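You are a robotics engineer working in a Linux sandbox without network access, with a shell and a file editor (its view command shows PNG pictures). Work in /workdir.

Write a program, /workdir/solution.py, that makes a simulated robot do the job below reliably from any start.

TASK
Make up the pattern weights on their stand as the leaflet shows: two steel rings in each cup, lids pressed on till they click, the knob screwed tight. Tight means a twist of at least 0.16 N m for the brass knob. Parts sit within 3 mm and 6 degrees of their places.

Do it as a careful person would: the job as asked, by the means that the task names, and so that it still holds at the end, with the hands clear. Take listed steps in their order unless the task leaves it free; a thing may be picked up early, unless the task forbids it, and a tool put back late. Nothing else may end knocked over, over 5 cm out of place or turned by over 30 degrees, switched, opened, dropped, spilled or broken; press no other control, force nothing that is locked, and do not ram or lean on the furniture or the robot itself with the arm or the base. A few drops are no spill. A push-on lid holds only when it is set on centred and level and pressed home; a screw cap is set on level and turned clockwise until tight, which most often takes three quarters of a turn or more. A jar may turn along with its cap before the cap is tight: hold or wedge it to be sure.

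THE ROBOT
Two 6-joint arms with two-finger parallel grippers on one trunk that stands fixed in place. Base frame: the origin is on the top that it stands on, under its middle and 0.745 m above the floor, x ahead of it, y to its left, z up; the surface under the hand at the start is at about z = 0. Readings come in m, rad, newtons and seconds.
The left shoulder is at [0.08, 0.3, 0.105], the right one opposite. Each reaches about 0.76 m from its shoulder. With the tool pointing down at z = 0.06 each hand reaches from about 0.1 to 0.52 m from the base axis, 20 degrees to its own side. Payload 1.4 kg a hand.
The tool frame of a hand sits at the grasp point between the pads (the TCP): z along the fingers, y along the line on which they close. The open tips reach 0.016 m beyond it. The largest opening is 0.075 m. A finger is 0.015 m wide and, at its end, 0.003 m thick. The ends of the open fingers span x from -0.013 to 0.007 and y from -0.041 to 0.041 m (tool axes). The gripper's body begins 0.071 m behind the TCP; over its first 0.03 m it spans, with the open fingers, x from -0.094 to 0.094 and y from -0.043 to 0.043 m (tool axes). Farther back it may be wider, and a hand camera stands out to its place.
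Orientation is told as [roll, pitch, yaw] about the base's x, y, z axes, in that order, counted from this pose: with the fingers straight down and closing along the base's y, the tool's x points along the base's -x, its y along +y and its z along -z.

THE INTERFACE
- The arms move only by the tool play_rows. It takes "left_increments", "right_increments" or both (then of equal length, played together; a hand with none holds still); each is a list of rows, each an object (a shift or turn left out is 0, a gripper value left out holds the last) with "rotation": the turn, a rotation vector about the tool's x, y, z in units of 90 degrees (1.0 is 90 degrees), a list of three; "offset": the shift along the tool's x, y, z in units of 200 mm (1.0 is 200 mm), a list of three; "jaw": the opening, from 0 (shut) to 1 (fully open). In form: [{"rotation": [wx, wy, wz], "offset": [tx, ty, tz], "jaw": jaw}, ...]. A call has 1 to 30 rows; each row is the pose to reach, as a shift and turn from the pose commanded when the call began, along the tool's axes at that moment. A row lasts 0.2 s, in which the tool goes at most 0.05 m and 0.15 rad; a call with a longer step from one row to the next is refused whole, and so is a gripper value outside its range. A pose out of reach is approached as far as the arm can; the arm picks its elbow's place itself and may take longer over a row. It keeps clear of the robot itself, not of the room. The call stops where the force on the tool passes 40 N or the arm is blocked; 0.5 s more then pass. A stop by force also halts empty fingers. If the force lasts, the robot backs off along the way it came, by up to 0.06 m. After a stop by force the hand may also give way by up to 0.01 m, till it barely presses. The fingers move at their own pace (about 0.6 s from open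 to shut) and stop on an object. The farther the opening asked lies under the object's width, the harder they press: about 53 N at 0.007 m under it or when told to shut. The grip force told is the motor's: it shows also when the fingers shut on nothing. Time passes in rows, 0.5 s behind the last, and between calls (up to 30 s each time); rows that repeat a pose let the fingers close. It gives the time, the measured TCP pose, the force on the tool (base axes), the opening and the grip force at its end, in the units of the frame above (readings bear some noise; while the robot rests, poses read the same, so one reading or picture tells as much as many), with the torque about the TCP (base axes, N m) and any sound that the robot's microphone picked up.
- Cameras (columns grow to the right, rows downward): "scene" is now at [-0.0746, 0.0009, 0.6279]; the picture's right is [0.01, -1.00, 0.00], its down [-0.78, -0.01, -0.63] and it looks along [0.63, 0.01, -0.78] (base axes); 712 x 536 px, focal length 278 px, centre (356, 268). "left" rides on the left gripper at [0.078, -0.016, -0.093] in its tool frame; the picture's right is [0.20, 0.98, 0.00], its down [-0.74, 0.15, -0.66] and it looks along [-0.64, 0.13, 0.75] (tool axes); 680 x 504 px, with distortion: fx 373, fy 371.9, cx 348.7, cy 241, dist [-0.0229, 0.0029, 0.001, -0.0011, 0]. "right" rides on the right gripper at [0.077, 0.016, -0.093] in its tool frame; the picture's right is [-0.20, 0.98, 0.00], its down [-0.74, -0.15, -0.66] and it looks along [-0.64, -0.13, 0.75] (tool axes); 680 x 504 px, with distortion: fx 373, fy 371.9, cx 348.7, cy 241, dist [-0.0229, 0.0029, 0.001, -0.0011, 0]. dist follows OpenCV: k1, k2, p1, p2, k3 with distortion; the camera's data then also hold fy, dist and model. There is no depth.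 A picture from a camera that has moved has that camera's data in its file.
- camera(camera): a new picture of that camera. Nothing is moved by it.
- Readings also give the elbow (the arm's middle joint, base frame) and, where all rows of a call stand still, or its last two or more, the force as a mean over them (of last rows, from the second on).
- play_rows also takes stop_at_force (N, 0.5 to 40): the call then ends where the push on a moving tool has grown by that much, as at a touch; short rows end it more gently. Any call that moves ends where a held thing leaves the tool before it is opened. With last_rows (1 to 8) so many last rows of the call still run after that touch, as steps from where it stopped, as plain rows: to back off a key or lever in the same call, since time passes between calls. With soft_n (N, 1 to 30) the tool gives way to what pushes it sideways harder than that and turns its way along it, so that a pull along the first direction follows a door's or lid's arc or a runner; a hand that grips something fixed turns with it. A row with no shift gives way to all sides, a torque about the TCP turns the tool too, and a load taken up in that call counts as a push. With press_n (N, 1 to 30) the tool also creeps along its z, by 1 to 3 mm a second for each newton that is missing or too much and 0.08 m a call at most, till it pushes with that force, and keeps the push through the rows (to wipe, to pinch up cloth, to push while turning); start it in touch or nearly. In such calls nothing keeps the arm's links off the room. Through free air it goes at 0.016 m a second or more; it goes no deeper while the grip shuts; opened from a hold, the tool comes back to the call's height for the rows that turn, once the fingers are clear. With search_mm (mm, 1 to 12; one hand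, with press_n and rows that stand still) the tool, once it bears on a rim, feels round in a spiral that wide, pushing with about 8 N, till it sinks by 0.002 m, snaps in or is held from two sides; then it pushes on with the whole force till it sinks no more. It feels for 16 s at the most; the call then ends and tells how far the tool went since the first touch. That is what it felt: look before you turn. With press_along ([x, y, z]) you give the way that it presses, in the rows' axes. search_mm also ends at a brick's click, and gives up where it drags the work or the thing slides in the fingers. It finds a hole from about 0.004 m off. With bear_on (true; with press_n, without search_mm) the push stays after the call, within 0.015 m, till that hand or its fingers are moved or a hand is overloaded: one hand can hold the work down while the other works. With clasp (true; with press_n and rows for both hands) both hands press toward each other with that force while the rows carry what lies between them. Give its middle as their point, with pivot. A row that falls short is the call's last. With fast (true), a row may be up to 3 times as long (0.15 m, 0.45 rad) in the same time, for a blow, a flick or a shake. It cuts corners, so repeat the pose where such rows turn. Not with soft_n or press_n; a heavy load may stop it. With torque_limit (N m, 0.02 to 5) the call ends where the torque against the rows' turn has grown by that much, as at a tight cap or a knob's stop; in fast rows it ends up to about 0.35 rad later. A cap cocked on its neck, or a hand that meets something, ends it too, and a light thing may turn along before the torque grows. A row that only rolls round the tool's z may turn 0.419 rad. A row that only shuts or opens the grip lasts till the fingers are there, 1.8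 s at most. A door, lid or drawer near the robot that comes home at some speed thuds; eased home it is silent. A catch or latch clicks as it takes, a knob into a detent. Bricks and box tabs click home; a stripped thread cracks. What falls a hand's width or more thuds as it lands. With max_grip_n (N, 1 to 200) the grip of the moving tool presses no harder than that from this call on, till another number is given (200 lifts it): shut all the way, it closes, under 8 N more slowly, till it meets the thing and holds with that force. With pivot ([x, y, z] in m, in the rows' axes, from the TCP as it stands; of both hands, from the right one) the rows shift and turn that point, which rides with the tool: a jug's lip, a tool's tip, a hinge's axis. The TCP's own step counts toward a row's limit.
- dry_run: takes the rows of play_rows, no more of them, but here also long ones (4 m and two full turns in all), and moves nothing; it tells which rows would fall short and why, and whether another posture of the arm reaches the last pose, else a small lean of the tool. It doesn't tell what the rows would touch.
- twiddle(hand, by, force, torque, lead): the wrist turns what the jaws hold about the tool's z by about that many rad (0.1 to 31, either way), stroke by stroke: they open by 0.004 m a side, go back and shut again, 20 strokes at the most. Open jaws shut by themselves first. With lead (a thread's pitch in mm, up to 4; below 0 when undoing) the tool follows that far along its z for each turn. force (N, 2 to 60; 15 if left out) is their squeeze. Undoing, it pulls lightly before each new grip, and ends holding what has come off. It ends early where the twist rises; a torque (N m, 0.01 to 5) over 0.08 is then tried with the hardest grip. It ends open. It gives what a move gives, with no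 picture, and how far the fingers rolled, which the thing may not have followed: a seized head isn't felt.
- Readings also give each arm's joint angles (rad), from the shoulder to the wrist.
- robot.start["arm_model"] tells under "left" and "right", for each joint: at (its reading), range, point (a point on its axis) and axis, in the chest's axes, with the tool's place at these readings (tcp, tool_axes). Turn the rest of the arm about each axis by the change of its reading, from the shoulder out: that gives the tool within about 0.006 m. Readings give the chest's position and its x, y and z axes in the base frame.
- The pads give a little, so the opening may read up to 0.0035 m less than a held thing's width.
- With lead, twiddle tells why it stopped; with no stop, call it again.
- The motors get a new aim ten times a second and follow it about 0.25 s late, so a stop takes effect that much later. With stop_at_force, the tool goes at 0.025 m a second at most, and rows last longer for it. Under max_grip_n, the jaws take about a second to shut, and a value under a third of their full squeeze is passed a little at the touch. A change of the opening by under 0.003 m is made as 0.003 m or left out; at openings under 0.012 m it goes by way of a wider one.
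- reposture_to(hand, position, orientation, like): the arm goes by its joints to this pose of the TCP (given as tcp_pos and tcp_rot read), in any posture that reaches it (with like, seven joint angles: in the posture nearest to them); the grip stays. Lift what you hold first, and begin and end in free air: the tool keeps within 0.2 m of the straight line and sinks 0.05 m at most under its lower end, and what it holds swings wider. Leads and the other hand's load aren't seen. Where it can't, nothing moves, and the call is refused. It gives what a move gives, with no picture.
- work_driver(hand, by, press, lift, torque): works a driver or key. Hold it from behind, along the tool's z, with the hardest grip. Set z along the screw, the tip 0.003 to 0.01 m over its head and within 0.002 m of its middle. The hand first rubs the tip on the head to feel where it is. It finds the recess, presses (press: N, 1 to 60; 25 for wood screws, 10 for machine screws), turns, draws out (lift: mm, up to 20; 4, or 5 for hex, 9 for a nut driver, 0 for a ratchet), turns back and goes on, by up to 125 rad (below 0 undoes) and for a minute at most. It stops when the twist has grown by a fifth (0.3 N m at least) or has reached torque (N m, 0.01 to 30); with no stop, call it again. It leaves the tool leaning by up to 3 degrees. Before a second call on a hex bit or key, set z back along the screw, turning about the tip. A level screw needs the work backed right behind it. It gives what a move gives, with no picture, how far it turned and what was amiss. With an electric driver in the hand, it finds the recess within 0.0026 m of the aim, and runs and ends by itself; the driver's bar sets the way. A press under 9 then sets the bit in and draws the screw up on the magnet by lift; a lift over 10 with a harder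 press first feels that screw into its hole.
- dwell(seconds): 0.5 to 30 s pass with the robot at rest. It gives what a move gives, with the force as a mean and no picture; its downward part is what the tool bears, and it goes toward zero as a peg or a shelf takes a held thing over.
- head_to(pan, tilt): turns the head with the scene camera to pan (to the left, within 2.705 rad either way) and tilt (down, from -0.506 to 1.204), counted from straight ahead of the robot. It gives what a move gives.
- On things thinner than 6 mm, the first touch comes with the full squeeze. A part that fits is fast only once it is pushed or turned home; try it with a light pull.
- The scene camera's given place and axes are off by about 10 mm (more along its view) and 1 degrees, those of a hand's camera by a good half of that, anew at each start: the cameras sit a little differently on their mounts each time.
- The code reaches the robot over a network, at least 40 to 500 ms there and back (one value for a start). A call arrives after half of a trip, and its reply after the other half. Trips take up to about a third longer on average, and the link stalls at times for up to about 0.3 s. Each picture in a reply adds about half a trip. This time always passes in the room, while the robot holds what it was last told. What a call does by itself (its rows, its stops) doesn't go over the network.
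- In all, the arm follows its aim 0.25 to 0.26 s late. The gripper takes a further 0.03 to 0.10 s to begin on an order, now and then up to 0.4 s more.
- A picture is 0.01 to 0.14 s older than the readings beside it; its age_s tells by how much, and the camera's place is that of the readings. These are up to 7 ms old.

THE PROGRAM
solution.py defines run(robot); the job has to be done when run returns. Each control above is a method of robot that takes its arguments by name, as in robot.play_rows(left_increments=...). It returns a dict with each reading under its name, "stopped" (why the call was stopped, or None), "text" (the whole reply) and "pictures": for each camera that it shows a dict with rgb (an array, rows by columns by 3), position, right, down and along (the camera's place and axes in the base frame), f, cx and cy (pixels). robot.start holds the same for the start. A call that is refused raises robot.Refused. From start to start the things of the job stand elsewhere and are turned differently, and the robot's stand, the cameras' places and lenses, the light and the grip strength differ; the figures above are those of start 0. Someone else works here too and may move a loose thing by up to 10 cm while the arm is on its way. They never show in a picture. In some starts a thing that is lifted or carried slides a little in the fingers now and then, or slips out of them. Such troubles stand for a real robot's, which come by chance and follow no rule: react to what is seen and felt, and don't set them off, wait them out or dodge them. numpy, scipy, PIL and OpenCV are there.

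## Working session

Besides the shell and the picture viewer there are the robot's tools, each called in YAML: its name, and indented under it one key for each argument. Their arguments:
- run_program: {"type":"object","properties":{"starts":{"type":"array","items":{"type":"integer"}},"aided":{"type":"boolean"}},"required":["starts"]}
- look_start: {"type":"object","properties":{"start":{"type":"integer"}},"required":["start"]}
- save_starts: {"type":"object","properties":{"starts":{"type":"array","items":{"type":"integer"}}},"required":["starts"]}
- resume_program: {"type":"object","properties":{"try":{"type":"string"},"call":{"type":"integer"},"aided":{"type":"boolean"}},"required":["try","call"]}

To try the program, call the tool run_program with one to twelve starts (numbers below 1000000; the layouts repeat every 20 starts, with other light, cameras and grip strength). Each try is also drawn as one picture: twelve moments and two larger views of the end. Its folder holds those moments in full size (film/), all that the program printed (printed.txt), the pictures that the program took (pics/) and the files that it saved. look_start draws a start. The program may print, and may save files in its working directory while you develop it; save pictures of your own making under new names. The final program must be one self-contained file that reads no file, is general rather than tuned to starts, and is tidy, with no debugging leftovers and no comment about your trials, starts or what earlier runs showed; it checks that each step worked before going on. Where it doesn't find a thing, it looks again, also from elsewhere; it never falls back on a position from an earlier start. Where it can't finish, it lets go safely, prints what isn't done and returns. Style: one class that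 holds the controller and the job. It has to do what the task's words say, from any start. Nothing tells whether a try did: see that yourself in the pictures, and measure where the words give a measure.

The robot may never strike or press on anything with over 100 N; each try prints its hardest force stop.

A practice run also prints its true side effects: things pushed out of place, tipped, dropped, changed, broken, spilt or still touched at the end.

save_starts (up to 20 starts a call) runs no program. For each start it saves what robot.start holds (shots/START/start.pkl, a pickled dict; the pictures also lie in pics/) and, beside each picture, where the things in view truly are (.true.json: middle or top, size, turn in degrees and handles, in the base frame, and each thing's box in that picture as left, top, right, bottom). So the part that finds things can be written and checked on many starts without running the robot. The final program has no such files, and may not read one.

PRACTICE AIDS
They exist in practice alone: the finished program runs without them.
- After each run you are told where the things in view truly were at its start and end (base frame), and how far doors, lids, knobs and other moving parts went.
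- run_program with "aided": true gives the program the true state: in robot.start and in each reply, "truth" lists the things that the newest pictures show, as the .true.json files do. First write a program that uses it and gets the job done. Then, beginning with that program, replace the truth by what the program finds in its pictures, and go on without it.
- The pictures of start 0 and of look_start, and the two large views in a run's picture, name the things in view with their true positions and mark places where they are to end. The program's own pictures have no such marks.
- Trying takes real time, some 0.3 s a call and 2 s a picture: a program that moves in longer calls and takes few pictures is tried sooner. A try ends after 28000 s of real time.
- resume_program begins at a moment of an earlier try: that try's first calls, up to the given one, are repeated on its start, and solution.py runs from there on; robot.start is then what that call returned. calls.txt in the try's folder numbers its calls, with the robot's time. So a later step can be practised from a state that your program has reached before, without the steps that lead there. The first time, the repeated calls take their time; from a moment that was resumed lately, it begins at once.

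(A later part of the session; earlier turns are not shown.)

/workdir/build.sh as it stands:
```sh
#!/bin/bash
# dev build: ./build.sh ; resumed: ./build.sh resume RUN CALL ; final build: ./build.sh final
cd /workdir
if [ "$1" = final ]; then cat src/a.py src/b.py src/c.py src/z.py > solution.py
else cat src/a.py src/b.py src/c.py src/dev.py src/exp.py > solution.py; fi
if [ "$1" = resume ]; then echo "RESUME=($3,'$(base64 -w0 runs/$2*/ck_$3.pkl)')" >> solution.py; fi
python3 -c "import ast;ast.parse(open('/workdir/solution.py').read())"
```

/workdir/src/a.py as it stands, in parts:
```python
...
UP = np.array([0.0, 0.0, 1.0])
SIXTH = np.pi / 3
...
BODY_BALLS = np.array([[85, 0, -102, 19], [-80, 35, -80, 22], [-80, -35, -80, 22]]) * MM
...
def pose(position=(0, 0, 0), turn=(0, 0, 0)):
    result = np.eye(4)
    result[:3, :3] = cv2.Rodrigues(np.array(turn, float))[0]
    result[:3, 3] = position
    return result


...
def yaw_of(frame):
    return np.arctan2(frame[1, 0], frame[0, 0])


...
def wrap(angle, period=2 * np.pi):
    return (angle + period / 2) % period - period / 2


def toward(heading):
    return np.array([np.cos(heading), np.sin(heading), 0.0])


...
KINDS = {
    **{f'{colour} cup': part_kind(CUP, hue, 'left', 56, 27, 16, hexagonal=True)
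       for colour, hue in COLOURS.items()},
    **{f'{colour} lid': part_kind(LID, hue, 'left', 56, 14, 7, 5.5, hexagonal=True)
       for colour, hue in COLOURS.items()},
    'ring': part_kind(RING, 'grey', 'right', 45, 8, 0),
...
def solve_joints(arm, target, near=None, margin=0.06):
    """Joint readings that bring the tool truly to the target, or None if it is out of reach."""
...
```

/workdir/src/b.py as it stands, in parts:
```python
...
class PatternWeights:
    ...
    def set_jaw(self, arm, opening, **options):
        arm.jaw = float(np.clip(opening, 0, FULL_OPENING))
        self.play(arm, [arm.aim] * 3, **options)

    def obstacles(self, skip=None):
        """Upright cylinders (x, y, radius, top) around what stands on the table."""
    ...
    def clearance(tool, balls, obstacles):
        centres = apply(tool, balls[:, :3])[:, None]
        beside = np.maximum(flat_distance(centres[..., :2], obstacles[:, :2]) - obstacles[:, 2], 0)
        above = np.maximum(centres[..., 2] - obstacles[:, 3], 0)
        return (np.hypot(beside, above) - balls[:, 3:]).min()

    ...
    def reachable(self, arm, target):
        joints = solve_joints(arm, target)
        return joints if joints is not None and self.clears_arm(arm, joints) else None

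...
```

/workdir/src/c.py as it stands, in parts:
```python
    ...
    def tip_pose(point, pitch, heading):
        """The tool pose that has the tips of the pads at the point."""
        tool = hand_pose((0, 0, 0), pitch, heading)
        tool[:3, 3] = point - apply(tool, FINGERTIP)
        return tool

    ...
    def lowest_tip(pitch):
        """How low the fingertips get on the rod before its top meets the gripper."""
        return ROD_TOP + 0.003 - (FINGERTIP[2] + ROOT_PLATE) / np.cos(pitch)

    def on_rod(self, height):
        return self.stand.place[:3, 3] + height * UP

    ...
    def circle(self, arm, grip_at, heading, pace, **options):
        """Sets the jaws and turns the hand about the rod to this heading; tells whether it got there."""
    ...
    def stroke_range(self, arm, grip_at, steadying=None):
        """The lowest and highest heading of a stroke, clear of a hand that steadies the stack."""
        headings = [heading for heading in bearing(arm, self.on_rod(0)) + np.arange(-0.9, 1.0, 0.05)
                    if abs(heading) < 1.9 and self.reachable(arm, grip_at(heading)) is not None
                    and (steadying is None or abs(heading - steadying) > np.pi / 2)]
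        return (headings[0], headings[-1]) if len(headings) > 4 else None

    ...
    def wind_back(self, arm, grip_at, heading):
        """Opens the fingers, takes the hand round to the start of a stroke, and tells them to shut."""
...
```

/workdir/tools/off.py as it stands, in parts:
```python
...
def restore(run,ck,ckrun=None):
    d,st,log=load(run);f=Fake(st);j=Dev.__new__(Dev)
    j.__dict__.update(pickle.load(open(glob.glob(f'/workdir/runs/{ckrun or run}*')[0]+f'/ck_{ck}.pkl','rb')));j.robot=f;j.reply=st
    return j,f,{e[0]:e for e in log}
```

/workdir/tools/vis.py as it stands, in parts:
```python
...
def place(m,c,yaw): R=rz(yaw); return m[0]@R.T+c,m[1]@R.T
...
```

```bash
cd /workdir; sed -n 272,386p src/c.py; sed -n 316,366p src/a.py
```

```text
            self.swing(arm, goal)

    def measure_miss(self, arm):
        """How far the held part is from the rod's top, by two cameras that look across each other.

        It is None where neither of them sees both the part and the stand.
        """
        misses = []
        for view, part in (self.see_held(arm), self.see_held_from_side(arm)):
            place = part.place if part.quality > 0.6 else self.tool(arm) @ arm.held.in_hand
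            stand = self.fit_stand(without(view, cover(view, [apply(place, arm.held.kind.shape.solids[0])])), 0.006)
            self.debug('miss', view, part, stand)
            if part.quality > 0.6 and stand.quality > 0.6:
                point, certainty = sighted(view, part.place[:3, 3])
                misses.append((point - apply(stand.place, ROD_TOP * UP), certainty))
        expected = apply(self.tool(arm), arm.held.in_hand[:3, 3]) - self.on_rod(ROD_TOP) - arm.held.bias
        return blend((expected, MAP_CERTAINTY / 4), *misses) if misses else None

    def over_rod(self, arm, heading, height):
        """The tool pose that has the held part level on the rod's axis, so high over its top."""
        part = upright(self.on_rod(ROD_TOP + height) + arm.held.bias, heading + np.pi / 2)
        return part @ np.linalg.inv(arm.held.in_hand)

    def aim(self, arm):
        """Brings the held part just over the rod and centres it; gives the hand's heading, or None."""
        heading = self.rod_heading(arm, arm.held.kind, arm.held.pitch)
        self.watch(self.other(arm))
        if heading is None or not self.travel(arm, self.over_rod(arm, heading, 2 * HOVER)):
            return None
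        self.settle(arm, self.over_rod(arm, heading, HOVER), 0.003)
        for _ in range(4):
            miss = self.measure_miss(arm) if self.holds(arm) else None
            if miss is None:
                return None
            part = self.tool(arm) @ arm.held.in_hand
            arm.held.bias = part[:3, 3] - miss - self.on_rod(ROD_TOP)
            self.debug('aim', arm, miss, part)
            if flat_distance(miss, 0) > 0.001 or tilt_of(part) > 0.04:
                if not self.settle(arm, self.over_rod(arm, heading, HOVER), 0.001):
                    return None
            if flat_distance(miss, 0) < 0.0035 and tilt_of(part) < 0.12:
                return heading
        return None

    def held_height(self, arm):
        """How high the held part's underside is over the rod's top."""
        return apply(self.tool(arm), arm.held.in_hand[:3, 3])[2] - arm.held.bias[2] - ROD_TOP

    def lower(self, arm, heading, height):
        """Lowers the held part along the rod; tells whether it got there freely."""
        target = self.over_rod(arm, heading, height)
        ok = self.line(arm, target, 0.008, stop_at_force=10)
        self.debug('lower', arm, ok, target)
        return ok and self.held_height(arm) - height < 0.005

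    def slide_on(self, arm, heading):
        """Lowers the held part over the rod, to its place or as near as the hand gets, and lets go."""
        in_hand, kind = arm.held.in_hand, arm.held.kind
        lowest = max((in_hand[2, 3] + ROOT_PLATE) / in_hand[2, 2] + 0.004,
                     self.stack_top - kind.sinks + 0.002 - ROD_TOP)
        for height in (-0.009, -0.022, lowest):
            if not self.lower(arm, heading, height):
                if self.held_height(arm) > -0.016:
                    return False
                break
        self.release(arm)
        self.leave_rod(arm, heading)
        return True

    def leave_rod(self, arm, heading):
        """Takes the open hand up from the stack and back off the rod."""
        self.shift(arm, 0.025 * UP)
        self.shift(arm, 0.02 * UP - 0.07 * toward(heading))

    def mount(self, name, put_on):
        """Fetches a part and puts it onto the rod, anew where it is lost or misses; gives the hand."""
        arm = self.fetch(name)
        for attempt in range(8):
            heading = self.aim(arm)
            if heading is not None and put_on(arm, heading):
                return arm
            self.debug('say', 'MOUNT FAILED', heading, self.opening(arm), self.stack())
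            where = apply(self.tool(arm), FINGERTIP)
            if flat_distance(where, self.on_rod(0)) < 0.02 and where[2] < ROD_TOP + 2 * HOVER:
                self.shift(arm, (ROD_TOP + 2 * HOVER - where[2]) * UP)
            if not self.holds(arm):
                self.release(arm)
                if flat_distance(where, self.on_rod(0)) < 0.01 and name != 'knob' and self.inspect(arm, name):
                    return arm
                self.seek(name, where)
                arm = self.fetch(name)
            elif attempt % 2:
                self.put_down(arm)
                arm = self.fetch(name)
            elif heading is None:
                self.seek_stand(self.other(arm))
        raise RuntimeError(f'the {name} would not go onto the rod')

    # ------------------------------------------------------------ checking the stack

    def seat_height(self, name):
        """Where the underside of the next part belongs."""
        if name == 'ring':
            return self.stack_top - CUP_DEPTH + self.done[-1:].count('ring') * KINDS['ring'].height
        return self.stack_top - KINDS[name].sinks

    def fit_on_rod(self, view, model, height, hexagonal):
        yaws = yaw_of(self.stand.place) + (np.arange(8) * SIXTH / 8 if hexagonal else np.zeros(1))
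        starts = search(view, model, [upright(self.on_rod(height), yaw) for yaw in yaws],
                        shift_grid((UP, 0.008, 0.001), (view.camera[:3, 0], 0.003, 0.001)))
        fit = best_fit(view, model, None, starts[:3], [0.0007, 0.0007, 0.003, 0.02, 0.02, 0.1])
        self.debug('inspect', None, view, fit, height)
        return fit

    def inspect(self, arm, name):
            return NO_FIT
        trust = np.concatenate([m.weights for m in matches])
        errors, slopes = map(np.concatenate, zip(*(edge_errors(m, place) for m in matches)))
        moved = apply(place @ np.linalg.inv(guess), pivot)
        so_far = np.linalg.solve(scaled, np.r_[moved - pivot, turn_between(guess, place)])
        slopes, step = slopes @ twist_basis(moved) @ scaled, np.zeros(6)
        for scale in np.geomspace(0.7 * span, max(0.7, 0.2 * span), 5):
            weights = trust / (1 + ((errors - slopes @ step) / scale) ** 2) ** 2
            certainty = slopes.T @ (slopes * weights[:, None]) + np.eye(6)
            step = np.linalg.solve(certainty, slopes.T @ (weights * errors) - so_far)
        place = twist(scaled @ step, moved) @ place
    on_edge = (np.abs(errors - slopes @ step) < 1.0) & (trust > 0.3)
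    for match in matches:
        match.weights, weights = np.split(weights, [len(match.weights)])
    return SimpleNamespace(place=place, quality=on_edge.mean(), count=len(errors), matches=matches,
                           certainty=certainty / np.outer(spread, spread))


def shift_grid(*axes):
    """All sums of steps along the axes, each given as (direction, reach, step)."""
    shifts = np.zeros((1, 3))
    for direction, reach, step in axes:
        steps = np.arange(-round(reach / step), round(reach / step) + 1) * step
        shifts = (shifts[:, None] + np.outer(steps, direction)).reshape(-1, 3)
    return shifts


def search(view, model, places, shifts):
    """For each place, the shifted one that best lays the shape on edges; the best ones first."""
    if view.slopes is None:
        smooth = cv2.GaussianBlur(view.contrast, (0, 0), 1.5)
        along_x, along_y = cv2.Sobel(smooth, -1, 1, 0) / 8, cv2.Sobel(smooth, -1, 0, 1) / 8
        strengths = np.array([np.linalg.norm(along_x * np.cos(a) + along_y * np.sin(a), axis=2)
                              for a in np.arange(8) * np.pi / 8], np.float32)
        excess = (strengths - np.roll(strengths, 4, 0)).clip(-3, None)
        view.slopes = np.pad(excess / (np.abs(excess) + 5) * ~view.hidden, ((0, 0), (1, 1), (1, 1)))
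    found, to_camera = [], np.linalg.inv(view.camera)
    moves = np.float32(shifts @ view.camera[:3, :3])[:, None]
    for place in places:
        points, _, normals = outline(view, model, place, 6.0)
        if len(points) < 10:
            continue
        directions = np.round(np.arctan2(normals[:, 1], normals[:, 0]) / (np.pi / 8)).astype(int) % 8
        local = np.float32(apply(to_camera @ place, points)) + moves
        column, row = ((local[..., k] / np.maximum(local[..., 2], 0.005) * view.focal[k] + view.centre[k] + 1.5)
                       .clip(0, view.slopes.shape[2 - k] - 1).astype(int) for k in (0, 1))
        votes = view.slopes[directions, row, column].mean(1)
        found.append((votes.max(), pose(shifts[votes.argmax()]) @ place))
    return [place for _, place in sorted(found, key=lambda entry: -entry[0])]
```

```bash
cd /workdir; cat tools/off.py; ls runs/032_start17 | head -30; cat runs/032_start17/printed.txt | tail -30
```

```text
import sys,pickle,glob,os,time; sys.path.insert(0,'/workdir')
import importlib,solution
from solution import *
def load(run):
    d=glob.glob(f'/workdir/runs/{run}*')[0];st,log=pickle.load(open(d+'/log.pkl','rb'));return d,st,log
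class Fake:
    def __init__(s,st): s.start=st;s.Refused=Exception;s.n=0;s.truths=list(st.get('truth',[]));s.truth=s.truths;s.quiet=False
    def say(s,*a):
        if not s.quiet: print(f'[{s.n}]',*a)
    def camera(s,camera): return s.entry[3]
    def at(s,j,e):
        s.entry=e;s.n=e[0];j.reply=e[4];s.truth=e[3].get('truth',[]);s.truths+=s.truth
        if len(e)>5:
            for k,(t,h) in e[5].items(): j.arms[k].trailing=t;j.arms[k].held=h
        return e[2]['camera']
def restore(run,ck,ckrun=None):
    d,st,log=load(run);f=Fake(st);j=Dev.__new__(Dev)
    j.__dict__.update(pickle.load(open(glob.glob(f'/workdir/runs/{ckrun or run}*')[0]+f'/ck_{ck}.pkl','rb')));j.robot=f;j.reply=st
    return j,f,{e[0]:e for e in log}
calls.txt
ck_450.pkl
ck_487.pkl
ck_557.pkl
film
film.png
log.pkl
log.txt
o429.jpg
o441l.jpg
o441r.jpg
pics
printed.txt
solution.py
```

```bash
cd /workdir; cat > my/cl.py <<'E'
import sys; sys.path.insert(0,'tools')
from off import *
j,f,log=restore('032',487)
arm=j.arms['left']
height=j.stack_top - KINDS['pincushion'].height - 0.022
print('height',height,j.stack_top, j.stand.place[:3,3], np.degrees(yaw_of(j.stand.place)))
ob=j.obstacles()
hs=wrap(yaw_of(j.stand.place)+np.pi/2,SIXTH)+SIXTH*np.arange(-2,3)
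for pitch in (1.5,1.4,1.3,1.2,1.1):
  for h in hs:
    grip=j.tip_pose(j.on_rod(height)+.003*toward(h),pitch,h)
    entry=pose(.02*UP-.07*toward(h))@grip
    print(pitch,round(np.degrees(h)),'low %.3f'%j.lowest_tip(pitch),'clr %.3f'%j.clearance(grip,BODY_BALLS,ob),solve_joints(arm,grip) is not None,j.reachable(arm,grip) is not None,solve_joints(arm,entry) is not None,j.reachable(arm,entry) is not None)
print(arm.limits)
print([(t.name,t.place[:3,3]) for t in j.things])
E
python3 my/cl.py
```

```text
height 0.10800000000000001 0.155 [0.3 0.  0. ] 102.37655349330058
1.5 -108 low -0.815 clr -0.004 False False False False
1.5 -48 low -0.815 clr -0.004 False False False False
1.5 12 low -0.815 clr 0.006 False False False False
1.5 72 low -0.815 clr -0.004 False False False False
1.5 132 low -0.815 clr -0.004 False False False False
1.4 -108 low -0.241 clr 0.010 True True False False
1.4 -48 low -0.241 clr 0.010 True True False False
1.4 12 low -0.241 clr 0.019 False False False False
1.4 72 low -0.241 clr 0.010 False False False False
1.4 132 low -0.241 clr 0.010 False False False False
1.3 -108 low -0.092 clr 0.024 True True False False
1.3 -48 low -0.092 clr 0.024 True True False False
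1.3 12 low -0.092 clr 0.032 True True False False
1.3 72 low -0.092 clr 0.024 False False False False
1.3 132 low -0.092 clr 0.024 False False False False
1.2 -108 low -0.024 clr 0.038 True True True True
1.2 -48 low -0.024 clr 0.038 True True True True
1.2 12 low -0.024 clr 0.046 True True False False
1.2 72 low -0.024 clr 0.038 False False False False
1.2 132 low -0.024 clr 0.038 False False False False
1.1 -108 low 0.015 clr 0.052 True True True True
1.1 -48 low 0.015 clr 0.052 True True True True
1.1 12 low 0.015 clr 0.055 True True False False
1.1 72 low 0.015 clr 0.052 False False False False
1.1 132 low 0.015 clr 0.052 False False False False
[[-2.6  3. ]
 [-1.5  2.1]
 [ 0.   3.1]
 [-1.5  1.5]
 [ 0.   3.1]
 [-2.1  2.1]]
[]
```

```bash
cd /workdir; for r in 027 028 029 030 031; do echo "== $r"; cut -c1-200 runs/$r*/log.txt | tail -32; sed -n '/^def experiment/,/^RESUME=(/p' runs/$r*/solution.py | cut -c1-220 | head -30; done 2>/dev/null | cut -c1-200 | tail -190
```

```text
        to(h-1.1,.161,pace=.1);knob(j,arm,'turned')
        if abs(wrap(np.radians(y-yaw())))<1.5: break
    j.hand_view(j.arms['left']);j.hand_view(arm)
RESUME=(519,'gASVJicAAAAAAAB9lCiMBGFybXOUfZQojARsZWZ0lIwFdHlwZXOUjA9TaW1wbGVOYW1lc3BhY2WUk5QpUpR9lCiMBHNpZGWUaAOMBm1pcnJvcpRK/////4wGZXJyb3JzlIwWbnVtcHkuX2NvcmUubXVsdGlhcnJheZSMDF9yZWNvbnN0cnVjdJSTlIw
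== 028
[570] checkpoint near 1703.1
[571] step 72.9 h 72.8 tip [  1.8   0.8 161.7] F [2.5, 0.2, 1.0] Tz 0.1 dq [ -0.5 -14.9  20.4 -14.2   1.4   1.7] o 0.0272 44.4 [([259, 35, 83], -78.0, 0), ([259, 35, 165], -125.0, 0)]
[572] step 71.4 h 71.4 tip [  1.8   0.8 161.6] F [1.8, 1.1, 1.9] Tz 0.08 dq [  0.1 -18.3  24.9 -19.1   3.4   4. ] o 0.0272 43.9 [([259, 35, 83], -78.0, 0), ([259, 35, 165], -126.0, 0)]
[573] step 70.0 h 70.0 tip [  1.7   0.8 161.7] F [1.6, 0.8, 1.5] Tz 0.06 dq [ -0.9 -17.3  24.1 -18.5   1.5   3. ] o 0.0272 44.7 [([259, 35, 83], -78.0, 0), ([259, 35, 165], -127.0, 0)]
[574] step 68.6 h 68.7 tip [  1.7   0.7 161.8] F [2.1, 0.4, 1.8] Tz 0.08 dq [  0.2 -15.7  22.  -16.5   4.2   5.7] o 0.0272 44.3 [([259, 35, 83], -78.0, 0), ([259, 35, 165], -129.0, 0)]
[575] step 67.1 h 66.8 tip [  1.8   0.8 161.7] F [2.0, -0.5, 1.1] Tz 0.15 dq [ -2.5 -13.9  19.1 -12.9  -4.1  -3.4] o 0.0272 44.3 [([259, 35, 83], -78.0, 0), ([259, 35, 165], -130.0, 0)]
[576] step 65.7 h 65.6 tip [  2.    0.8 161.3] F [1.8, -0.1, 0.9] Tz 0.13 dq [ -1.  -16.4  20.5 -14.2  -0.9   1.2] o 0.0272 43.7 [([259, 35, 83], -78.0, 0), ([259, 35, 165], -132.0, 0)]
[577] step 64.3 h 64.4 tip [  2.1   0.8 161.3] F [2.4, 0.9, 0.6] Tz 0.08 dq [  0.7 -16.6  20.7 -14.3   3.5   5.9] o 0.0272 44.3 [([259, 35, 83], -78.0, 0), ([259, 35, 165], -133.0, 0)]
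[578] step 62.8 h 62.9 tip [  2.1   0.8 161.3] F [2.1, 0.4, -0.3] Tz 0.06 dq [  1.4 -17.5  22.  -15.5   4.9   5.6] o 0.0272 44.5 [([259, 35, 83], -78.0, 0), ([259, 35, 165], -134.0, 0)]
[579] step 61.4 h 61.6 tip [  2.1   0.7 161.4] F [0.5, 0.8, 1.8] Tz 0.09 dq [  1.8 -15.9  20.1 -13.7   5.5   6.6] o 0.0272 44.3 [([259, 35, 83], -78.0, 0), ([259, 35, 165], -135.0, 0)]
[580] step 60.0 h 59.7 tip [  2.1   0.9 161.8] F [1.0, 0.5, -0.2] Tz 0.09 dq [ -2.6 -17.3  23.4 -16.3  -5.6  -2.2] o 0.0272 44.3 [([259, 35, 83], -78.0, 0), ([259, 35, 165], -137.0, 0)]
[581] step 58.5 h 58.4 tip [  2.1   0.8 161.9] F [1.7, 0.7, -0.1] Tz 0.1 dq [ -1.7 -15.5  20.9 -13.1  -3.2   0.4] o 0.0272 43.7 [([259, 35, 83], -78.0, 0), ([259, 35, 165], -138.0, 0)]
[582] step 57.1 h 57.2 tip [  2.2   0.7 161.9] F [2.2, 0.5, -0.2] Tz 0.12 dq [ -0.2 -12.7  16.7  -8.    0.4   4.3] o 0.0272 44.1 [([259, 35, 83], -78.0, 0), ([259, 35, 165], -140.0, 0)]
[583] step 55.7 h 55.8 tip [  2.2   0.8 161.9] F [2.1, -0.9, -2.0] Tz 0.12 dq [ 0.6 -9.2 11.1 -1.2  2.3  5.6] o 0.0272 43.8 [([259, 35, 83], -78.0, 0), ([259, 35, 165], -141.0, 0)]
[584] step 54.2 h 54.2 tip [  2.1   0.7 161.8] F [1.8, -0.5, -2.3] Tz 0.08 dq [-0.1 -5.1  4.3  7.   0.2  3. ] o 0.0272 44.2 [([259, 35, 83], -78.0, 0), ([259, 35, 165], -142.0, 0)]
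[585] step 52.8 h 52.8 tip [  2.2   0.6 161.8] F [0.4, 0.0, -1.9] Tz 0.09 dq [-0.7 -2.3  0.1 10.8 -1.6  2.9] o 0.0272 44.1 [([259, 35, 83], -78.0, 0), ([259, 35, 165], -144.0, 0)]
[586] step 51.4 h 51.4 tip [  2.3   0.6 161.9] F [0.8, -1.2, -2.4] Tz 0.09 dq [ 0.9  0.2 -2.1  8.3  1.4  4.2] o 0.0272 44.1 [([259, 35, 83], -78.0, 0), ([259, 35, 165], -145.0, 0)]
[587] step 49.9 h 50.2 tip [  2.3   0.5 161.9] F [0.9, -2.1, -2.2] Tz 0.14 dq [ 0.9  3.5 -4.  10.3  1.8  7. ] o 0.0272 44.5 [([259, 35, 83], -78.0, 0), ([259, 35, 165], -146.0, 0)]
[588] step 48.5 h 48.6 tip [  2.6   0.5 161.9] F [1.0, -1.1, -2.3] Tz 0.12 dq [ 2.6 -0.1  1.   5.2  3.4  5.6] o 0.0272 44.1 [([259, 35, 83], -78.0, 0), ([259, 35, 165], -148.0, 0)]
[589] step 47.1 h 47.0 tip [  2.6   0.5 162. ] F [1.5, -1.3, -2.9] Tz 0.12 dq [ 0.6  1.  -0.6  6.8 -1.7  2.1] o 0.0272 43.8 [([259, 35, 83], -78.0, 0), ([259, 35, 165], -149.0, 0)]
[590] step 45.6 h 45.3 tip [  2.6   0.4 161.9] F [1.8, -1.3, -2.6] Tz 0.13 dq [-0.4  1.  -0.9  6.4 -5.2 -2. ] o 0.0272 44.0 [([259, 35, 83], -78.0, 0), ([259, 35, 165], -151.0, 0)]
[591] step 44.2 h 44.1 tip [  2.2   0.2 162. ] F [0.9, -1.5, -1.8] Tz 0.07 dq [-1.3  1.3 -0.6  5.1 -4.7 -0.4] o 0.0272 43.9 [([259, 35, 83], -78.0, 0), ([259, 35, 165], -152.0, 0)]
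[592] step 42.8 h 42.7 tip [  2.2   0.2 161.9] F [1.4, -2.3, 0.2] Tz 0.1 dq [-0.8  0.7 -0.1  4.5 -3.7  0.7] o 0.0272 43.6 [([259, 35, 83], -78.0, 0), ([259, 35, 165], -153.0, 0)]
[593] step 41.3 h 41.4 tip [  2.2   0.1 161.9] F [1.4, -2.0, 0.6] Tz 0.14 dq [-1.4 -1.   2.5  1.2 -5.1  1. ] o 0.0272 44.0 [([259, 35, 83], -78.0, 0), ([259, 35, 165], -155.0, 0)]
[594] step 39.9 h 40.0 tip [  2.2   0.2 161.8] F [1.1, -1.9, 0.6] Tz 0.06 dq [-1.3 -4.1  6.4 -2.6 -5.   0.1] o 0.0272 43.9 [([259, 35, 83], -78.0, 0), ([259, 35, 165], -156.0, 0)]
[595] step 38.5 h 39.0 tip [  2.4   0.  161.8] F [1.1, -2.7, -0.5] Tz 0.1 dq [ 1.7 -2.8  5.1 -0.7  2.1  9.2] o 0.0272 44.1 [([259, 35, 83], -78.0, 0), ([259, 35, 165], -157.0, 0)]
[596] step 37.1 h 37.6 tip [  2.2  -0.  161.8] F [1.4, -1.6, -0.2] Tz 0.11 dq [ 1.  -4.3  7.4 -3.6  1.1  8.6] o 0.0272 44.0 [([259, 35, 83], -78.0, 0), ([259, 35, 165], -157.0, 0)]
[597] step 35.6 h 35.8 tip [  2.3  -0.2 161.8] F [0.7, -1.4, 0.3] Tz 0.12 dq [ 0.7 -4.8  8.1 -5.2 -1.5  2.7] o 0.0272 43.5 [([259, 35, 83], -78.0, 0), ([259, 35, 165], -159.0, 0)]
[598] step 34.2 h 34.2 tip [  2.2  -0.1 162.4] F [1.7, -0.2, -0.1] Tz 0.11 dq [ 0.  -5.6 11.4 -8.6 -2.6 -0.4] o 0.0272 42.7 [([259, 35, 83], -78.0, 0), ([259, 35, 165], -160.0, 0)]
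[599] step 32.8 h 32.9 tip [  2.1  -0.2 162.1] F [1.9, -2.8, -0.1] Tz 0.1 dq [-0.1 -4.4  8.6 -6.2 -2.5  1.1] o 0.0272 43.3 [([259, 35, 83], -78.0, 0), ([259, 35, 165], -160.0, 0)]
[600] step 31.3 h 31.5 tip [  2.3  -0.3 162.3] F [1.5, 0.4, 0.1] Tz 0.07 dq [ 1.2 -4.1  9.  -6.2 -0.8  2.7] o 0.0268 42.6 [([259, 35, 83], -78.0, 0), ([259, 35, 165], -161.0, 0)]
[600] end 1757.6 176.19041967391968
def experiment(j):
    arm=j.arms['right'];h=j.rod_heading(arm,KINDS['knob'],.7)
    c=j.on_rod(0)+[.0019,-.001,0];j.hand_view(j.arms['left'])
    def to(hd,z,**o):
        h0=yaw_of(tool_pose(arm,arm.aim))+np.pi;n=int(abs(wrap(hd-h0))/o.pop('pace'))+1;path=[arm.aim]
        for s in np.arange(1,n+1)/n: path.append(solve_joints(arm,j.tip_pose([*c[:2],z],.7,h0+wrap(hd-h0)*s),path[-1],0.0))
        return j.play(arm,path[1:]+path[-1:],**o)
    def yaw(): return [t for t in j.reply['truth'] if 'knob' in t['name']][0]['yaw']

    j.set_jaw(arm,0,max_grip_n=45);knob(j,arm,'shut')
    hd=h+.7
    for k in range(3):
        hd-=.15;to(hd,.161,pace=.05);knob(j,arm,'free')
    j.checkpoint('near')
    for k in range(30):
        hd-=.025;to(hd,.161,pace=.01);knob(j,arm,'step %.1f'%np.degrees(hd))
        if j.reply['right_torque'][2]>1.0: break
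RESUME=(565,'gASVJicAAAAAAAB9lCiMBGFybXOUfZQojARsZWZ0lIwFdHlwZXOUjA9TaW1wbGVOYW1lc3BhY2WUk5QpUpR9lCiMBHNpZGWUaAOMBm1pcnJvcpRK/////4wGZXJyb3JzlIwWbnVtcHkuX2NvcmUubXVsdGlhcnJheZSMDF9yZWNvbnN0cnVjdJSTlIw
== 029
[610] step 69.7 h 70.0 tip [  2.3   1.8 161. ] F [1.6, 0.8, 1.6] Tz 0.1 [('stan', 83, -78.0), ('cup', 37, 162.0), ('cup', 72, 164.0), ('cup', 108, 162.0), ('pinc', 143, -24.0), ('knob', 165, -123.0)]
[611] step 64.0 h 64.1 tip [  2.6   1.6 161.1] F [1.8, 1.1, 1.0] Tz 0.1 [('stan', 83, -78.0), ('cup', 37, 162.0), ('cup', 72, 164.0), ('cup', 108, 162.0), ('pinc', 143, -24.0), ('knob', 165, -123.0)]
[612] step 58.3 h 58.6 tip [  2.9   1.7 161. ] F [1.6, 1.7, -0.6] Tz 0.11 [('stan', 83, -78.0), ('cup', 37, 162.0), ('cup', 72, 164.0), ('cup', 108, 162.0), ('pinc', 143, -24.0), ('knob', 165, -123.0)
[613] step 52.5 h 52.5 tip [  2.7   1.8 161.4] F [1.7, -0.6, -2.8] Tz 0.1 [('stan', 83, -78.0), ('cup', 37, 162.0), ('cup', 72, 164.0), ('cup', 108, 162.0), ('pinc', 143, -24.0), ('knob', 165, -123.0)
[614] step 46.8 h 47.1 tip [  3.    1.5 161.4] F [1.4, 0.4, -2.6] Tz 0.11 [('stan', 83, -78.0), ('cup', 37, 162.0), ('cup', 72, 164.0), ('cup', 108, 162.0), ('pinc', 143, -24.0), ('knob', 165, -123.0)
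[615] step 41.1 h 41.2 tip [  3.4   1.3 161.4] F [1.6, -1.4, -3.2] Tz 0.09 [('stan', 83, -78.0), ('cup', 37, 162.0), ('cup', 72, 164.0), ('cup', 108, 162.0), ('pinc', 143, -24.0), ('knob', 165, -123.0
[616] step 35.3 h 35.5 tip [  3.5   0.7 161.5] F [0.4, -1.5, -0.3] Tz 0.11 [('stan', 83, -78.0), ('cup', 37, 162.0), ('cup', 72, 164.0), ('cup', 108, 162.0), ('pinc', 143, -24.0), ('knob', 165, -123.0
[617] step 29.6 h 29.2 tip [  3.6   0.6 161.3] F [1.5, -2.0, -0.2] Tz 0.1 [('stan', 83, -78.0), ('cup', 37, 162.0), ('cup', 72, 164.0), ('cup', 108, 162.0), ('pinc', 143, -24.0), ('knob', 165, -123.0)
[618] step 23.9 h 23.6 tip [  3.4   0.1 161. ] F [2.1, -2.3, -0.2] Tz 0.07 [('stan', 83, -78.0), ('cup', 37, 162.0), ('cup', 72, 164.0), ('cup', 108, 162.0), ('pinc', 143, -24.0), ('knob', 165, -123.0
[619] step 18.1 h 18.0 tip [  3.4   0.  161. ] F [2.6, -2.9, 0.0] Tz 0.09 [('stan', 83, -78.0), ('cup', 37, 162.0), ('cup', 72, 164.0), ('cup', 108, 162.0), ('pinc', 143, -24.0), ('knob', 165, -123.0)
[620]   ! play_rows {} None ['heard: snap']
[622] checkpoint regrip 1802.1
[622] regrip h 99.8 tip [  1.2   0.9 162.5] F [0.5, 0.9, 0.8] Tz -0.02 [('stan', 83, -78.0), ('cup', 37, 162.0), ('cup', 72, 164.0), ('cup', 108, 162.0), ('pinc', 143, -24.0), ('knob', 165, -123.0)]
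[623] step 94.3 h 94.3 tip [  0.9   2.3 162.2] F [2.1, 0.6, 1.8] Tz 0.02 [('stan', 83, -78.0), ('cup', 37, 162.0), ('cup', 72, 164.0), ('cup', 108, 162.0), ('pinc', 143, -24.0), ('knob', 165, -123.0)]
[624] step 88.6 h 89.7 tip [  1.2   2.8 162.2] F [1.2, 1.1, 1.2] Tz 0.14 [('stan', 83, -78.0), ('cup', 37, 162.0), ('cup', 72, 164.0), ('cup', 108, 162.0), ('pinc', 143, -24.0), ('knob', 165, -123.0)]
[625] step 82.9 h 84.5 tip [  1.6   2.6 162. ] F [1.3, 1.1, 0.3] Tz 0.16 [('stan', 83, -78.0), ('cup', 37, 162.0), ('cup', 72, 164.0), ('cup', 108, 162.0), ('pinc', 143, -24.0), ('knob', 165, -123.0)]
[626] step 77.2 h 78.8 tip [  1.9   2.6 162. ] F [2.2, 1.7, 1.6] Tz 0.22 [('stan', 83, -78.0), ('cup', 37, 162.0), ('cup', 72, 164.0), ('cup', 108, 162.0), ('pinc', 143, -24.0), ('knob', 165, -123.0)]
[627] step 75.4 h 77.3 tip [  2.1   2.7 162.1] F [2.6, 1.3, 0.5] Tz 0.26 [('stan', 83, -78.0), ('cup', 37, 162.0), ('cup', 72, 164.0), ('cup', 108, 162.0), ('pinc', 143, -24.0), ('knob', 165, -123.0)]
[628] step 73.7 h 75.5 tip [  2.1   2.6 161.9] F [1.7, 1.6, 1.9] Tz 0.26 [('stan', 83, -78.0), ('cup', 37, 162.0), ('cup', 72, 164.0), ('cup', 108, 162.0), ('pinc', 143, -24.0), ('knob', 165, -123.0)]
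[629] step 72.0 h 73.8 tip [  2.3   2.6 161.9] F [1.6, 2.6, 0.6] Tz 0.28 [('stan', 83, -78.0), ('cup', 37, 162.0), ('cup', 72, 164.0), ('cup', 108, 162.0), ('pinc', 143, -24.0), ('knob', 165, -123.0)]
[630] step 70.3 h 71.9 tip [  2.4   2.7 161.9] F [1.8, 0.0, 2.1] Tz 0.29 [('stan', 83, -78.0), ('cup', 37, 162.0), ('cup', 72, 164.0), ('cup', 108, 162.0), ('pinc', 143, -24.0), ('knob', 165, -123.0)]
[631] step 68.6 h 70.4 tip [  2.4   2.8 161.9] F [1.6, 1.4, 1.5] Tz 0.29 [('stan', 83, -78.0), ('cup', 37, 162.0), ('cup', 72, 164.0), ('cup', 108, 162.0), ('pinc', 143, -24.0), ('knob', 165, -123.0)]
[632] step 66.8 h 68.5 tip [  2.6   2.9 161.7] F [2.3, 1.4, 0.1] Tz 0.34 [('stan', 83, -78.0), ('cup', 37, 162.0), ('cup', 72, 164.0), ('cup', 108, 162.0), ('pinc', 143, -24.0), ('knob', 165, -123.0)]
[633] step 65.1 h 67.3 tip [  2.8   2.7 161.7] F [2.9, 1.6, -1.2] Tz 0.32 [('stan', 83, -78.0), ('cup', 37, 162.0), ('cup', 72, 164.0), ('cup', 108, 162.0), ('pinc', 143, -24.0), ('knob', 165, -123.0)
[634] step 63.4 h 65.5 tip [  2.9   2.6 161.7] F [3.8, 1.6, -1.0] Tz 0.34 [('stan', 83, -78.0), ('cup', 37, 162.0), ('cup', 72, 164.0), ('cup', 108, 162.0), ('pinc', 143, -24.0), ('knob', 165, -123.0)
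[635] step 61.7 h 63.9 tip [  3.    2.6 161.8] F [2.4, 2.0, 0.9] Tz 0.39 [('stan', 83, -78.0), ('cup', 37, 162.0), ('cup', 72, 164.0), ('cup', 108, 162.0), ('pinc', 143, -24.0), ('knob', 165, -123.0)]
[636] step 60.0 h 61.9 tip [  3.    2.4 161.7] F [2.7, 1.3, -0.6] Tz 0.36 [('stan', 83, -78.0), ('cup', 37, 162.0), ('cup', 72, 164.0), ('cup', 108, 162.0), ('pinc', 143, -24.0), ('knob', 165, -123.0)
[637] step 58.3 h 60.1 tip [  3.    2.2 161.6] F [3.1, -0.6, -2.6] Tz 0.4 [('stan', 83, -78.0), ('cup', 37, 162.0), ('cup', 72, 164.0), ('cup', 108, 162.0), ('pinc', 143, -24.0), ('knob', 165, -123.0)
[638] step 56.5 h 58.6 tip [  3.1   2.  161.8] F [2.3, 0.1, -0.7] Tz 0.37 [('stan', 83, -78.0), ('cup', 37, 162.0), ('cup', 72, 164.0), ('cup', 108, 162.0), ('pinc', 143, -24.0), ('knob', 165, -123.0)
[639] step 54.8 h 56.4 tip [  3.    2.  161.7] F [2.7, -1.1, -3.6] Tz 0.41 [('stan', 83, -78.0), ('cup', 37, 162.0), ('cup', 72, 164.0), ('cup', 108, 162.0), ('pinc', 143, -24.0), ('knob', 165, -123.0
[640] step 53.1 h 54.9 tip [  3.2   2.1 161.8] F [2.5, -0.7, -2.6] Tz 0.37 [('stan', 83, -78.0), ('cup', 37, 162.0), ('cup', 72, 164.0), ('cup', 108, 162.0), ('pinc', 143, -24.0), ('knob', 165, -123.0
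[640] end 1828.8 323.3710036277771
def experiment(j):
    arm=j.arms['right'];h=j.rod_heading(arm,KINDS['knob'],.7)
    c=j.on_rod(0)+[.0019,-.001,0];j.hand_view(j.arms['left'])
    def to(hd,z,**o):
        h0=yaw_of(tool_pose(arm,arm.aim))+np.pi;n=int(abs(wrap(hd-h0))/o.pop('pace'))+1;path=[arm.aim]
        for s in np.arange(1,n+1)/n: path.append(solve_joints(arm,j.tip_pose([*c[:2],z],.7,h0+wrap(hd-h0)*s),path[-1],0.0))
        return j.play(arm,path[1:]+path[-1:],**o)
    def yaw(): return [t for t in j.reply['truth'] if 'knob' in t['name']][0]['yaw']


    def show(tag):
        T=j.tool(arm);j.say(tag,'h %.1f'%np.degrees(wrap(yaw_of(T)+np.pi)),'tip',(apply(T,FINGERTIP)-j.on_rod(0))*1e3,'F',j.reply['right_force'],'Tz',j.reply['right_torque'][2],[(t[0][:4],t[3],t[4]) f
    hd=h+.25;step=.1;high=0
    for k in range(60):
        if hd-step<h-.8:
            j.set_jaw(arm,.04);hd=h+.7;to(hd,.161,pace=.11);j.catch_up(arm,.002);j.set_jaw(arm,0,max_grip_n=45);j.checkpoint('regrip');show('regrip')
        hd-=step;to(hd,.161,pace=.04);show('step %.1f'%np.degrees(hd))
        tz=j.reply['right_torque'][2];step=.1 if tz<.17 else .03
        if tz>.9 or j.heard.count('crack'): break
RESUME=(570,'gASVSCcAAAAAAAB9lCiMBGFybXOUfZQojARsZWZ0lIwFdHlwZXOUjA9TaW1wbGVOYW1lc3BhY2WUk5QpUpR9lCiMBHNpZGWUaAOMBm1pcnJvcpRK/////4wGZXJyb3JzlIwWbnVtcHkuX2NvcmUubXVsdGlhcnJheZSMDF9yZWNvbnN0cnVjdJSTlIw
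== 030
[605] start h 99.7 Tz -0.03 s83:-78 c37:149 l52:-151 c72:150 l87:-151 c108:147 l123:-153 p143:-55 k165:125
[607] step h 93.9 Tz -0.05 s83:-78 c37:149 l52:-151 c72:150 l87:-151 c108:147 l123:-153 p143:-54 k165:125
[608] step h 89.6 Tz 0.2 s83:-78 c37:149 l52:-151 c72:149 l87:-151 c108:146 l123:-153 p143:-55 k165:124
[609] step h 84.2 Tz 0.22 s83:-78 c37:148 l52:-152 c72:149 l87:-152 c108:145 l123:-154 p143:-57 k165:120
[610]   ! play_rows {} None ['heard: pop']
[610] step h 77.5 Tz 0.07 s83:-78 c37:148 l52:-152 c72:148 l87:-153 c107:144 l123:-155 p142:-59 k165:114
[611] step h 71.5 Tz 0.08 s83:-78 c37:148 l52:-152 c72:148 l87:-154 c107:143 l123:-156 p142:-60 k165:108
[612] step h 66.0 Tz 0.05 s83:-78 c37:148 l52:-152 c72:148 l87:-154 c107:143 l123:-156 p142:-60 k165:102
[613] step h 60.1 Tz 0.08 s83:-78 c37:148 l52:-152 c72:148 l87:-154 c107:143 l123:-156 p142:-61 k165:96
[614] step h 54.5 Tz 0.1 s83:-78 c37:148 l52:-152 c72:147 l87:-154 c107:143 l123:-156 p142:-61 k165:91
[615] step h 48.7 Tz 0.11 s83:-78 c37:148 l52:-152 c72:147 l87:-154 c107:143 l123:-157 p142:-62 k165:85
[616] step h 43.0 Tz 0.12 s83:-78 c37:148 l52:-153 c72:147 l87:-154 c107:143 l123:-157 p142:-62 k165:79
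[617] step h 37.2 Tz 0.1 s83:-78 c37:147 l52:-153 c72:147 l87:-154 c107:143 l123:-157 p142:-63 k165:73
[618] step h 31.3 Tz 0.1 s83:-78 c37:147 l52:-153 c72:147 l87:-154 c107:143 l123:-157 p142:-63 k165:67
[619] step h 25.5 Tz 0.12 s83:-78 c37:147 l52:-153 c72:147 l87:-154 c107:143 l123:-157 p142:-64 k165:61
[620] step h 19.8 Tz 0.11 s83:-78 c37:147 l52:-153 c72:147 l87:-154 c107:143 l123:-157 p142:-65 k165:56
[622]   ! play_rows {} None ['heard: snap']
[622] open h 20.2 Tz 0.0 s83:-78 c37:147 l52:-153 c72:147 l87:-154 c107:143 l123:-157 p142:-64 k165:56
[623] end 1796.5 74.51615643501282
def experiment(j):
    arm=j.arms['right'];h=j.rod_heading(arm,KINDS['knob'],.7)
    c=j.on_rod(0)+[.0019,-.001,0];j.hand_view(j.arms['left'])
    def to(hd,z,**o):
        h0=yaw_of(tool_pose(arm,arm.aim))+np.pi;n=int(abs(wrap(hd-h0))/o.pop('pace'))+1;path=[arm.aim]
        for s in np.arange(1,n+1)/n: path.append(solve_joints(arm,j.tip_pose([*c[:2],z],.7,h0+wrap(hd-h0)*s),path[-1],0.0))
        return j.play(arm,path[1:]+path[-1:],**o)
    def yaw(): return [t for t in j.reply['truth'] if 'knob' in t['name']][0]['yaw']



    def show(tag):
        T=j.tool(arm);j.say(tag,'h %.1f'%np.degrees(wrap(yaw_of(T)+np.pi)),'Tz',j.reply['right_torque'][2],' '.join('%s%d:%d'%(t[0][0],t[3],t[4]) for t in j.stack()))
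    hd=h+.7;show('start');left=j.arms['left']
    j.hand_view(left)
    for k in range(14):
        hd-=.1;to(hd,.161,pace=.04);show('step')
    j.hand_view(left)
    j.set_jaw(arm,.04);show('open');j.hand_view(left)
RESUME=(604,'gASVSCcAAAAAAAB9lCiMBGFybXOUfZQojARsZWZ0lIwFdHlwZXOUjA9TaW1wbGVOYW1lc3BhY2WUk5QpUpR9lCiMBHNpZGWUaAOMBm1pcnJvcpRK/////4wGZXJyb3JzlIwWbnVtcHkuX2NvcmUubXVsdGlhcnJheZSMDF9yZWNvbnN0cnVjdJSTlIw
== 031
[628] grip 23.2 h 99.6 Tz -0.01 s83:-78 c37:147 l51:-153 c72:147 l87:-154 c107:143 l123:-158 p142:-67 k165:54
[629] turn h 72.7 Tz 0.23 s83:-78 c37:146 l51:-154 c72:146 l87:-154 c107:143 l123:-159 p142:-68 k165:47
[630] turn h 43.2 Tz 0.12 s83:-78 c37:146 l51:-154 c72:146 l87:-154 c107:143 l123:-159 p142:-69 k165:46
[631]   ! play_rows {} stopped in row 5 (right hand): the held thing left the tool; the commanded pose is now the measured one []
[631] turn h 17.6 Tz 0.01 s83:-78 c37:146 l51:-154 c72:146 l87:-154 c107:143 l123:-159 p142:-69 k165:45
[634] grip 30.9 h 100.5 Tz 0.0 s83:-78 c37:146 l51:-154 c72:146 l87:-154 c107:143 l123:-159 p142:-69 k165:45
[635] turn h 73.6 Tz 0.3 s83:-78 c37:146 l51:-154 c72:146 l87:-154 c107:142 l123:-159 p142:-70 k165:41
[636] turn h 43.3 Tz 0.16 s83:-78 c37:146 l51:-154 c72:146 l87:-154 c107:142 l123:-159 p142:-71 k165:40
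[637]   ! play_rows {} stopped in row 5 (right hand): the held thing left the tool; the commanded pose is now the measured one []
[637] turn h 17.8 Tz 0.01 s83:-78 c37:146 l51:-154 c72:146 l87:-154 c107:142 l123:-159 p142:-71 k165:38
[640] grip 40.2 h 99.9 Tz -0.05 s83:-78 c37:146 l51:-154 c72:146 l87:-154 c107:142 l123:-159 p142:-71 k165:38
[641] turn h 72.9 Tz 0.29 s83:-78 c37:146 l51:-154 c72:146 l87:-154 c107:142 l123:-159 p142:-72 k165:37
[642] turn h 42.7 Tz -0.02 s83:-78 c37:146 l51:-154 c72:146 l87:-155 c107:142 l123:-160 p142:-73 k165:34
[643]   ! play_rows {} stopped in row 5 (right hand): the held thing left the tool; the commanded pose is now the measured one []
[643] turn h 17.3 Tz -0.08 s83:-78 c37:146 l51:-154 c72:146 l87:-155 c107:142 l123:-160 p142:-73 k165:33
[646] grip 59.2 h 100.1 Tz 0.14 s83:-78 c37:146 l51:-154 c72:146 l87:-155 c107:142 l123:-160 p142:-73 k165:33
[647] turn h 72.2 Tz 0.0 s83:-78 c37:146 l51:-154 c72:145 l87:-155 c107:141 l123:-160 p142:-75 k165:28
[648] turn h 45.6 Tz 0.46 s83:-79 c37:144 l51:-156 c72:144 l87:-156 c107:140 l123:-161 p142:-77 k165:19
[649] turn h 20.3 Tz 0.27 s83:-79 c37:144 l51:-156 c72:144 l87:-156 c107:140 l123:-161 p142:-77 k165:19
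[650] open h 20.1 Tz -0.01 s83:-79 c37:144 l51:-156 c72:144 l87:-156 c107:140 l123:-161 p142:-77 k165:19
[650] end 1866.2 94.56011891365051
def experiment(j):
    arm=j.arms['right'];h=j.rod_heading(arm,KINDS['knob'],.7)
    c=j.on_rod(0)+[.0019,-.001,0];j.hand_view(j.arms['left'])
    def to(hd,z,**o):
        h0=yaw_of(tool_pose(arm,arm.aim))+np.pi;n=int(abs(wrap(hd-h0))/o.pop('pace'))+1;path=[arm.aim]
        for s in np.arange(1,n+1)/n: path.append(solve_joints(arm,j.tip_pose([*c[:2],z],.7,h0+wrap(hd-h0)*s),path[-1],0.0))
        return j.play(arm,path[1:]+path[-1:],**o)
    def yaw(): return [t for t in j.reply['truth'] if 'knob' in t['name']][0]['yaw']



    def show(tag):
        T=j.tool(arm);j.say(tag,'h %.1f'%np.degrees(wrap(yaw_of(T)+np.pi)),'Tz',j.reply['right_torque'][2],' '.join('%s%d:%d'%(t[0][0],t[3],t[4]) for t in j.stack()))

    j.hand_view(j.arms['left']);j.park(j.arms['left'])
    for grip,pace,ends in((25,.1,(.2,-.3,-.7)),(35,.1,(.2,-.3,-.7)),(45,.1,(.2,-.3,-.7)),(200,.1,(.2,-.3,-.7))):
        j.set_jaw(arm,.04);to(h+.7,.161,pace=.11);j.catch_up(arm,.002);j.set_jaw(arm,0,max_grip_n=grip);show('grip %s'%j.reply['right_gripper_force'])
        for e in ends: to(h+e,.161,pace=pace);show('turn')
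    j.set_jaw(arm,.04);show('open')
RESUME=(622,'gASVXScAAAAAAAB9lCiMBGFybXOUfZQojARsZWZ0lIwFdHlwZXOUjA9TaW1wbGVOYW1lc3BhY2WUk5QpUpR9lCiMBHNpZGWUaAOMBm1pcnJvcpRK/////4wGZXJyb3JzlIwWbnVtcHkuX2NvcmUubXVsdGlhcnJheZSMDF9yZWNvbnN0cnVjdJSTlIw
```

```bash
cd /workdir; nproc; cp src/exp.py src/exp_job.py; cat > src/exp.py <<'E'
def experiment(j):
    arm=j.arms['right'];grip_at=partial(j.tip_pose,j.stud,.7)
    low,high=j.stroke_range(arm,grip_at)
    for k in range(5):
        j.wind_back(arm,grip_at,high);j.set_jaw(arm,0,max_grip_n=45);j.debug('knob',arm,'grip')
        j.circle(arm,grip_at,low,.14,torque_limit=.25);j.debug('knob',arm,'stroke')
    j.set_jaw(arm,.042);j.debug('knob',arm,'open')
E
./build.sh resume 032 487
```

```text
2
```

resume_program:
  try: "032_start17"
  call: 487
  aided: true

```text
start 17: the program ran to its end; ended at 1568 s after 16 calls; force stops 0; side effects: none; picture: runs/033_start17/film.png
truly, at the start (base frame, m): weight stand middle [0.338, 0.038, 0.083], turned -100.0 degrees; weight cup middle [0.267, 0.246, 0.018], turned -81.0 degrees; steel ring middle [0.271, -0.152, 0.009], turned -97.0 degrees; steel ring middle [0.366, -0.164, 0.009], turned -97.0 degrees; steel ring middle [0.263, -0.224, 0.009], turned -97.0 degrees; steel ring middle [0.357, -0.235, 0.009], turned -97.0 degrees; weight cup middle [0.252, 0.337, 0.018], turned -81.0 degrees; steel ring middle [0.254, -0.295, 0.009], turned -97.0 degrees; steel ring middle [0.348, -0.307, 0.009], turned -97.0 degrees; ring pincushion middle [0.34, -0.375, 0.018], turned -97.0 degrees; weight lid middle [0.35, 0.353, 0.012], turned -81.0 degrees; weight lid middle [0.366, 0.262, 0.012], turned -81.0 degrees; weight lid middle [0.335, 0.444, 0.012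], turned -81.0 degrees; brass knob middle [0.246, -0.364, 0.015], turned -97.0 degrees; cup tray middle [0.301, 0.345, 0.007], turned -81.0 degrees; ring tray middle [0.308, -0.263, 0.007], turned -97.0 degrees
truly, at the end (base frame, m): weight stand middle [0.259, 0.035, 0.083], turned -78.0 degrees; weight cup middle [0.259, 0.035, 0.037], turned 160.0 degrees; weight cup middle [0.258, 0.035, 0.072], turned 160.0 degrees; weight cup middle [0.259, 0.035, 0.108], turned 160.0 degrees; ring pincushion middle [0.259, 0.035, 0.143], turned -27.0 degrees; weight lid middle [0.259, 0.035, 0.052], turned -140.0 degrees; weight lid middle [0.258, 0.035, 0.087], turned -140.0 degrees; weight lid middle [0.259, 0.035, 0.123], turned -140.0 degrees; brass knob middle [0.259, 0.035, 0.165], turned 166.0 degrees; cup tray middle [0.301, 0.345, 0.007], turned -81.0 degrees; pattern weight set leaflet middle [0.566, 0.048, 0.133], turned -86.0 degrees; ring tray middle [0.309, -0.263, 0.007], turned -97.0 degrees
```

```bash
cd /workdir; cat runs/033*/log.txt | cut -c1-250
```

```text
[489]    grip h 108.3 tip [  1.3   0.5 161. ]  Tz -0.03 o 0.0272 s83:-78 c37:163 c72:163 c108:163 p143:-21 k166:16
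[490]    stroke h 8.2 tip [  2.8  -1.2 160.6]  Tz 0.07 o 0.0272 s83:-78 c37:163 c72:163 c108:163 p143:-21 k165:-85
[492]    grip h 108.0 tip [  1.    0.5 160.5]  Tz 0.0 o 0.0272 s83:-78 c37:163 c72:163 c108:163 p143:-21 k165:-85
[493]    stroke h 9.3 tip [  4.4  -0.5 159.8]  Tz 0.12 o 0.0264 s83:-78 c37:161 c72:161 c108:160 p143:-26 k165:-173
[495]    grip h 108.2 tip [  1.4   0.  161.5]  Tz 0.02 o 0.0268 s83:-78 c37:161 c72:161 c108:160 p143:-26 k165:-173
[496]   ! play_rows {'torque_limit': 0.25} stopped in row 4 (right hand): the torque grew by the amount asked; the commanded pose is now the measured one []
[496]    stroke h 101.7 tip [  1.1  -0.1 161.3]  Tz -0.1 o 0.0264 s83:-78 c37:160 c72:160 c108:160 p143:-27 k165:174
[498]    grip h 108.3 tip [  1.2   0.2 161.7]  Tz -0.04 o 0.0264 s83:-78 c37:160 c72:160 c108:160 p143:-27 k165:174
[499]   ! play_rows {'torque_limit': 0.25} stopped in row 4 (right hand): the torque grew by the amount asked; the commanded pose is now the measured one []
[499]    stroke h 99.4 tip [  1.3  -0.  161.3]  Tz -0.09 o 0.0264 s83:-78 c37:160 c72:160 c108:160 p143:-27 k165:170
[501]    grip h 109.3 tip [  1.3   0.3 162. ]  Tz -0.05 o 0.0268 s83:-78 c37:160 c72:160 c108:160 p143:-27 k165:170
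[502]   ! play_rows {'torque_limit': 0.25} stopped in row 5 (right hand): the torque grew by the amount asked; the commanded pose is now the measured one []
[502]    stroke h 94.8 tip [  1.5  -0.7 162.1]  Tz -0.1 o 0.026 s83:-78 c37:160 c72:160 c108:160 p143:-27 k165:166
[503]    open h 95.4 tip [  1.6  -0.7 162.4]  Tz -0.01 o 0.042 s83:-78 c37:160 c72:160 c108:160 p143:-27 k165:166
[503] end 1568.0 79.02563643455505
```

```bash
cd /workdir; cat > src/exp.py <<'E'
def experiment(j):
    arm=j.arms['right'];grip_at=partial(j.tip_pose,j.stud,.7)
    low,high=j.stroke_range(arm,grip_at)
    for k in range(6):
        j.wind_back(arm,grip_at,high);j.set_jaw(arm,0,max_grip_n=45);j.debug('knob',arm,'grip')
        j.circle(arm,grip_at,low,.3,fast=True);j.debug('knob',arm,'stroke')
    j.set_jaw(arm,.042);j.debug('knob',arm,'open')
E
./build.sh resume 032 487
```

```text
(no output)
```

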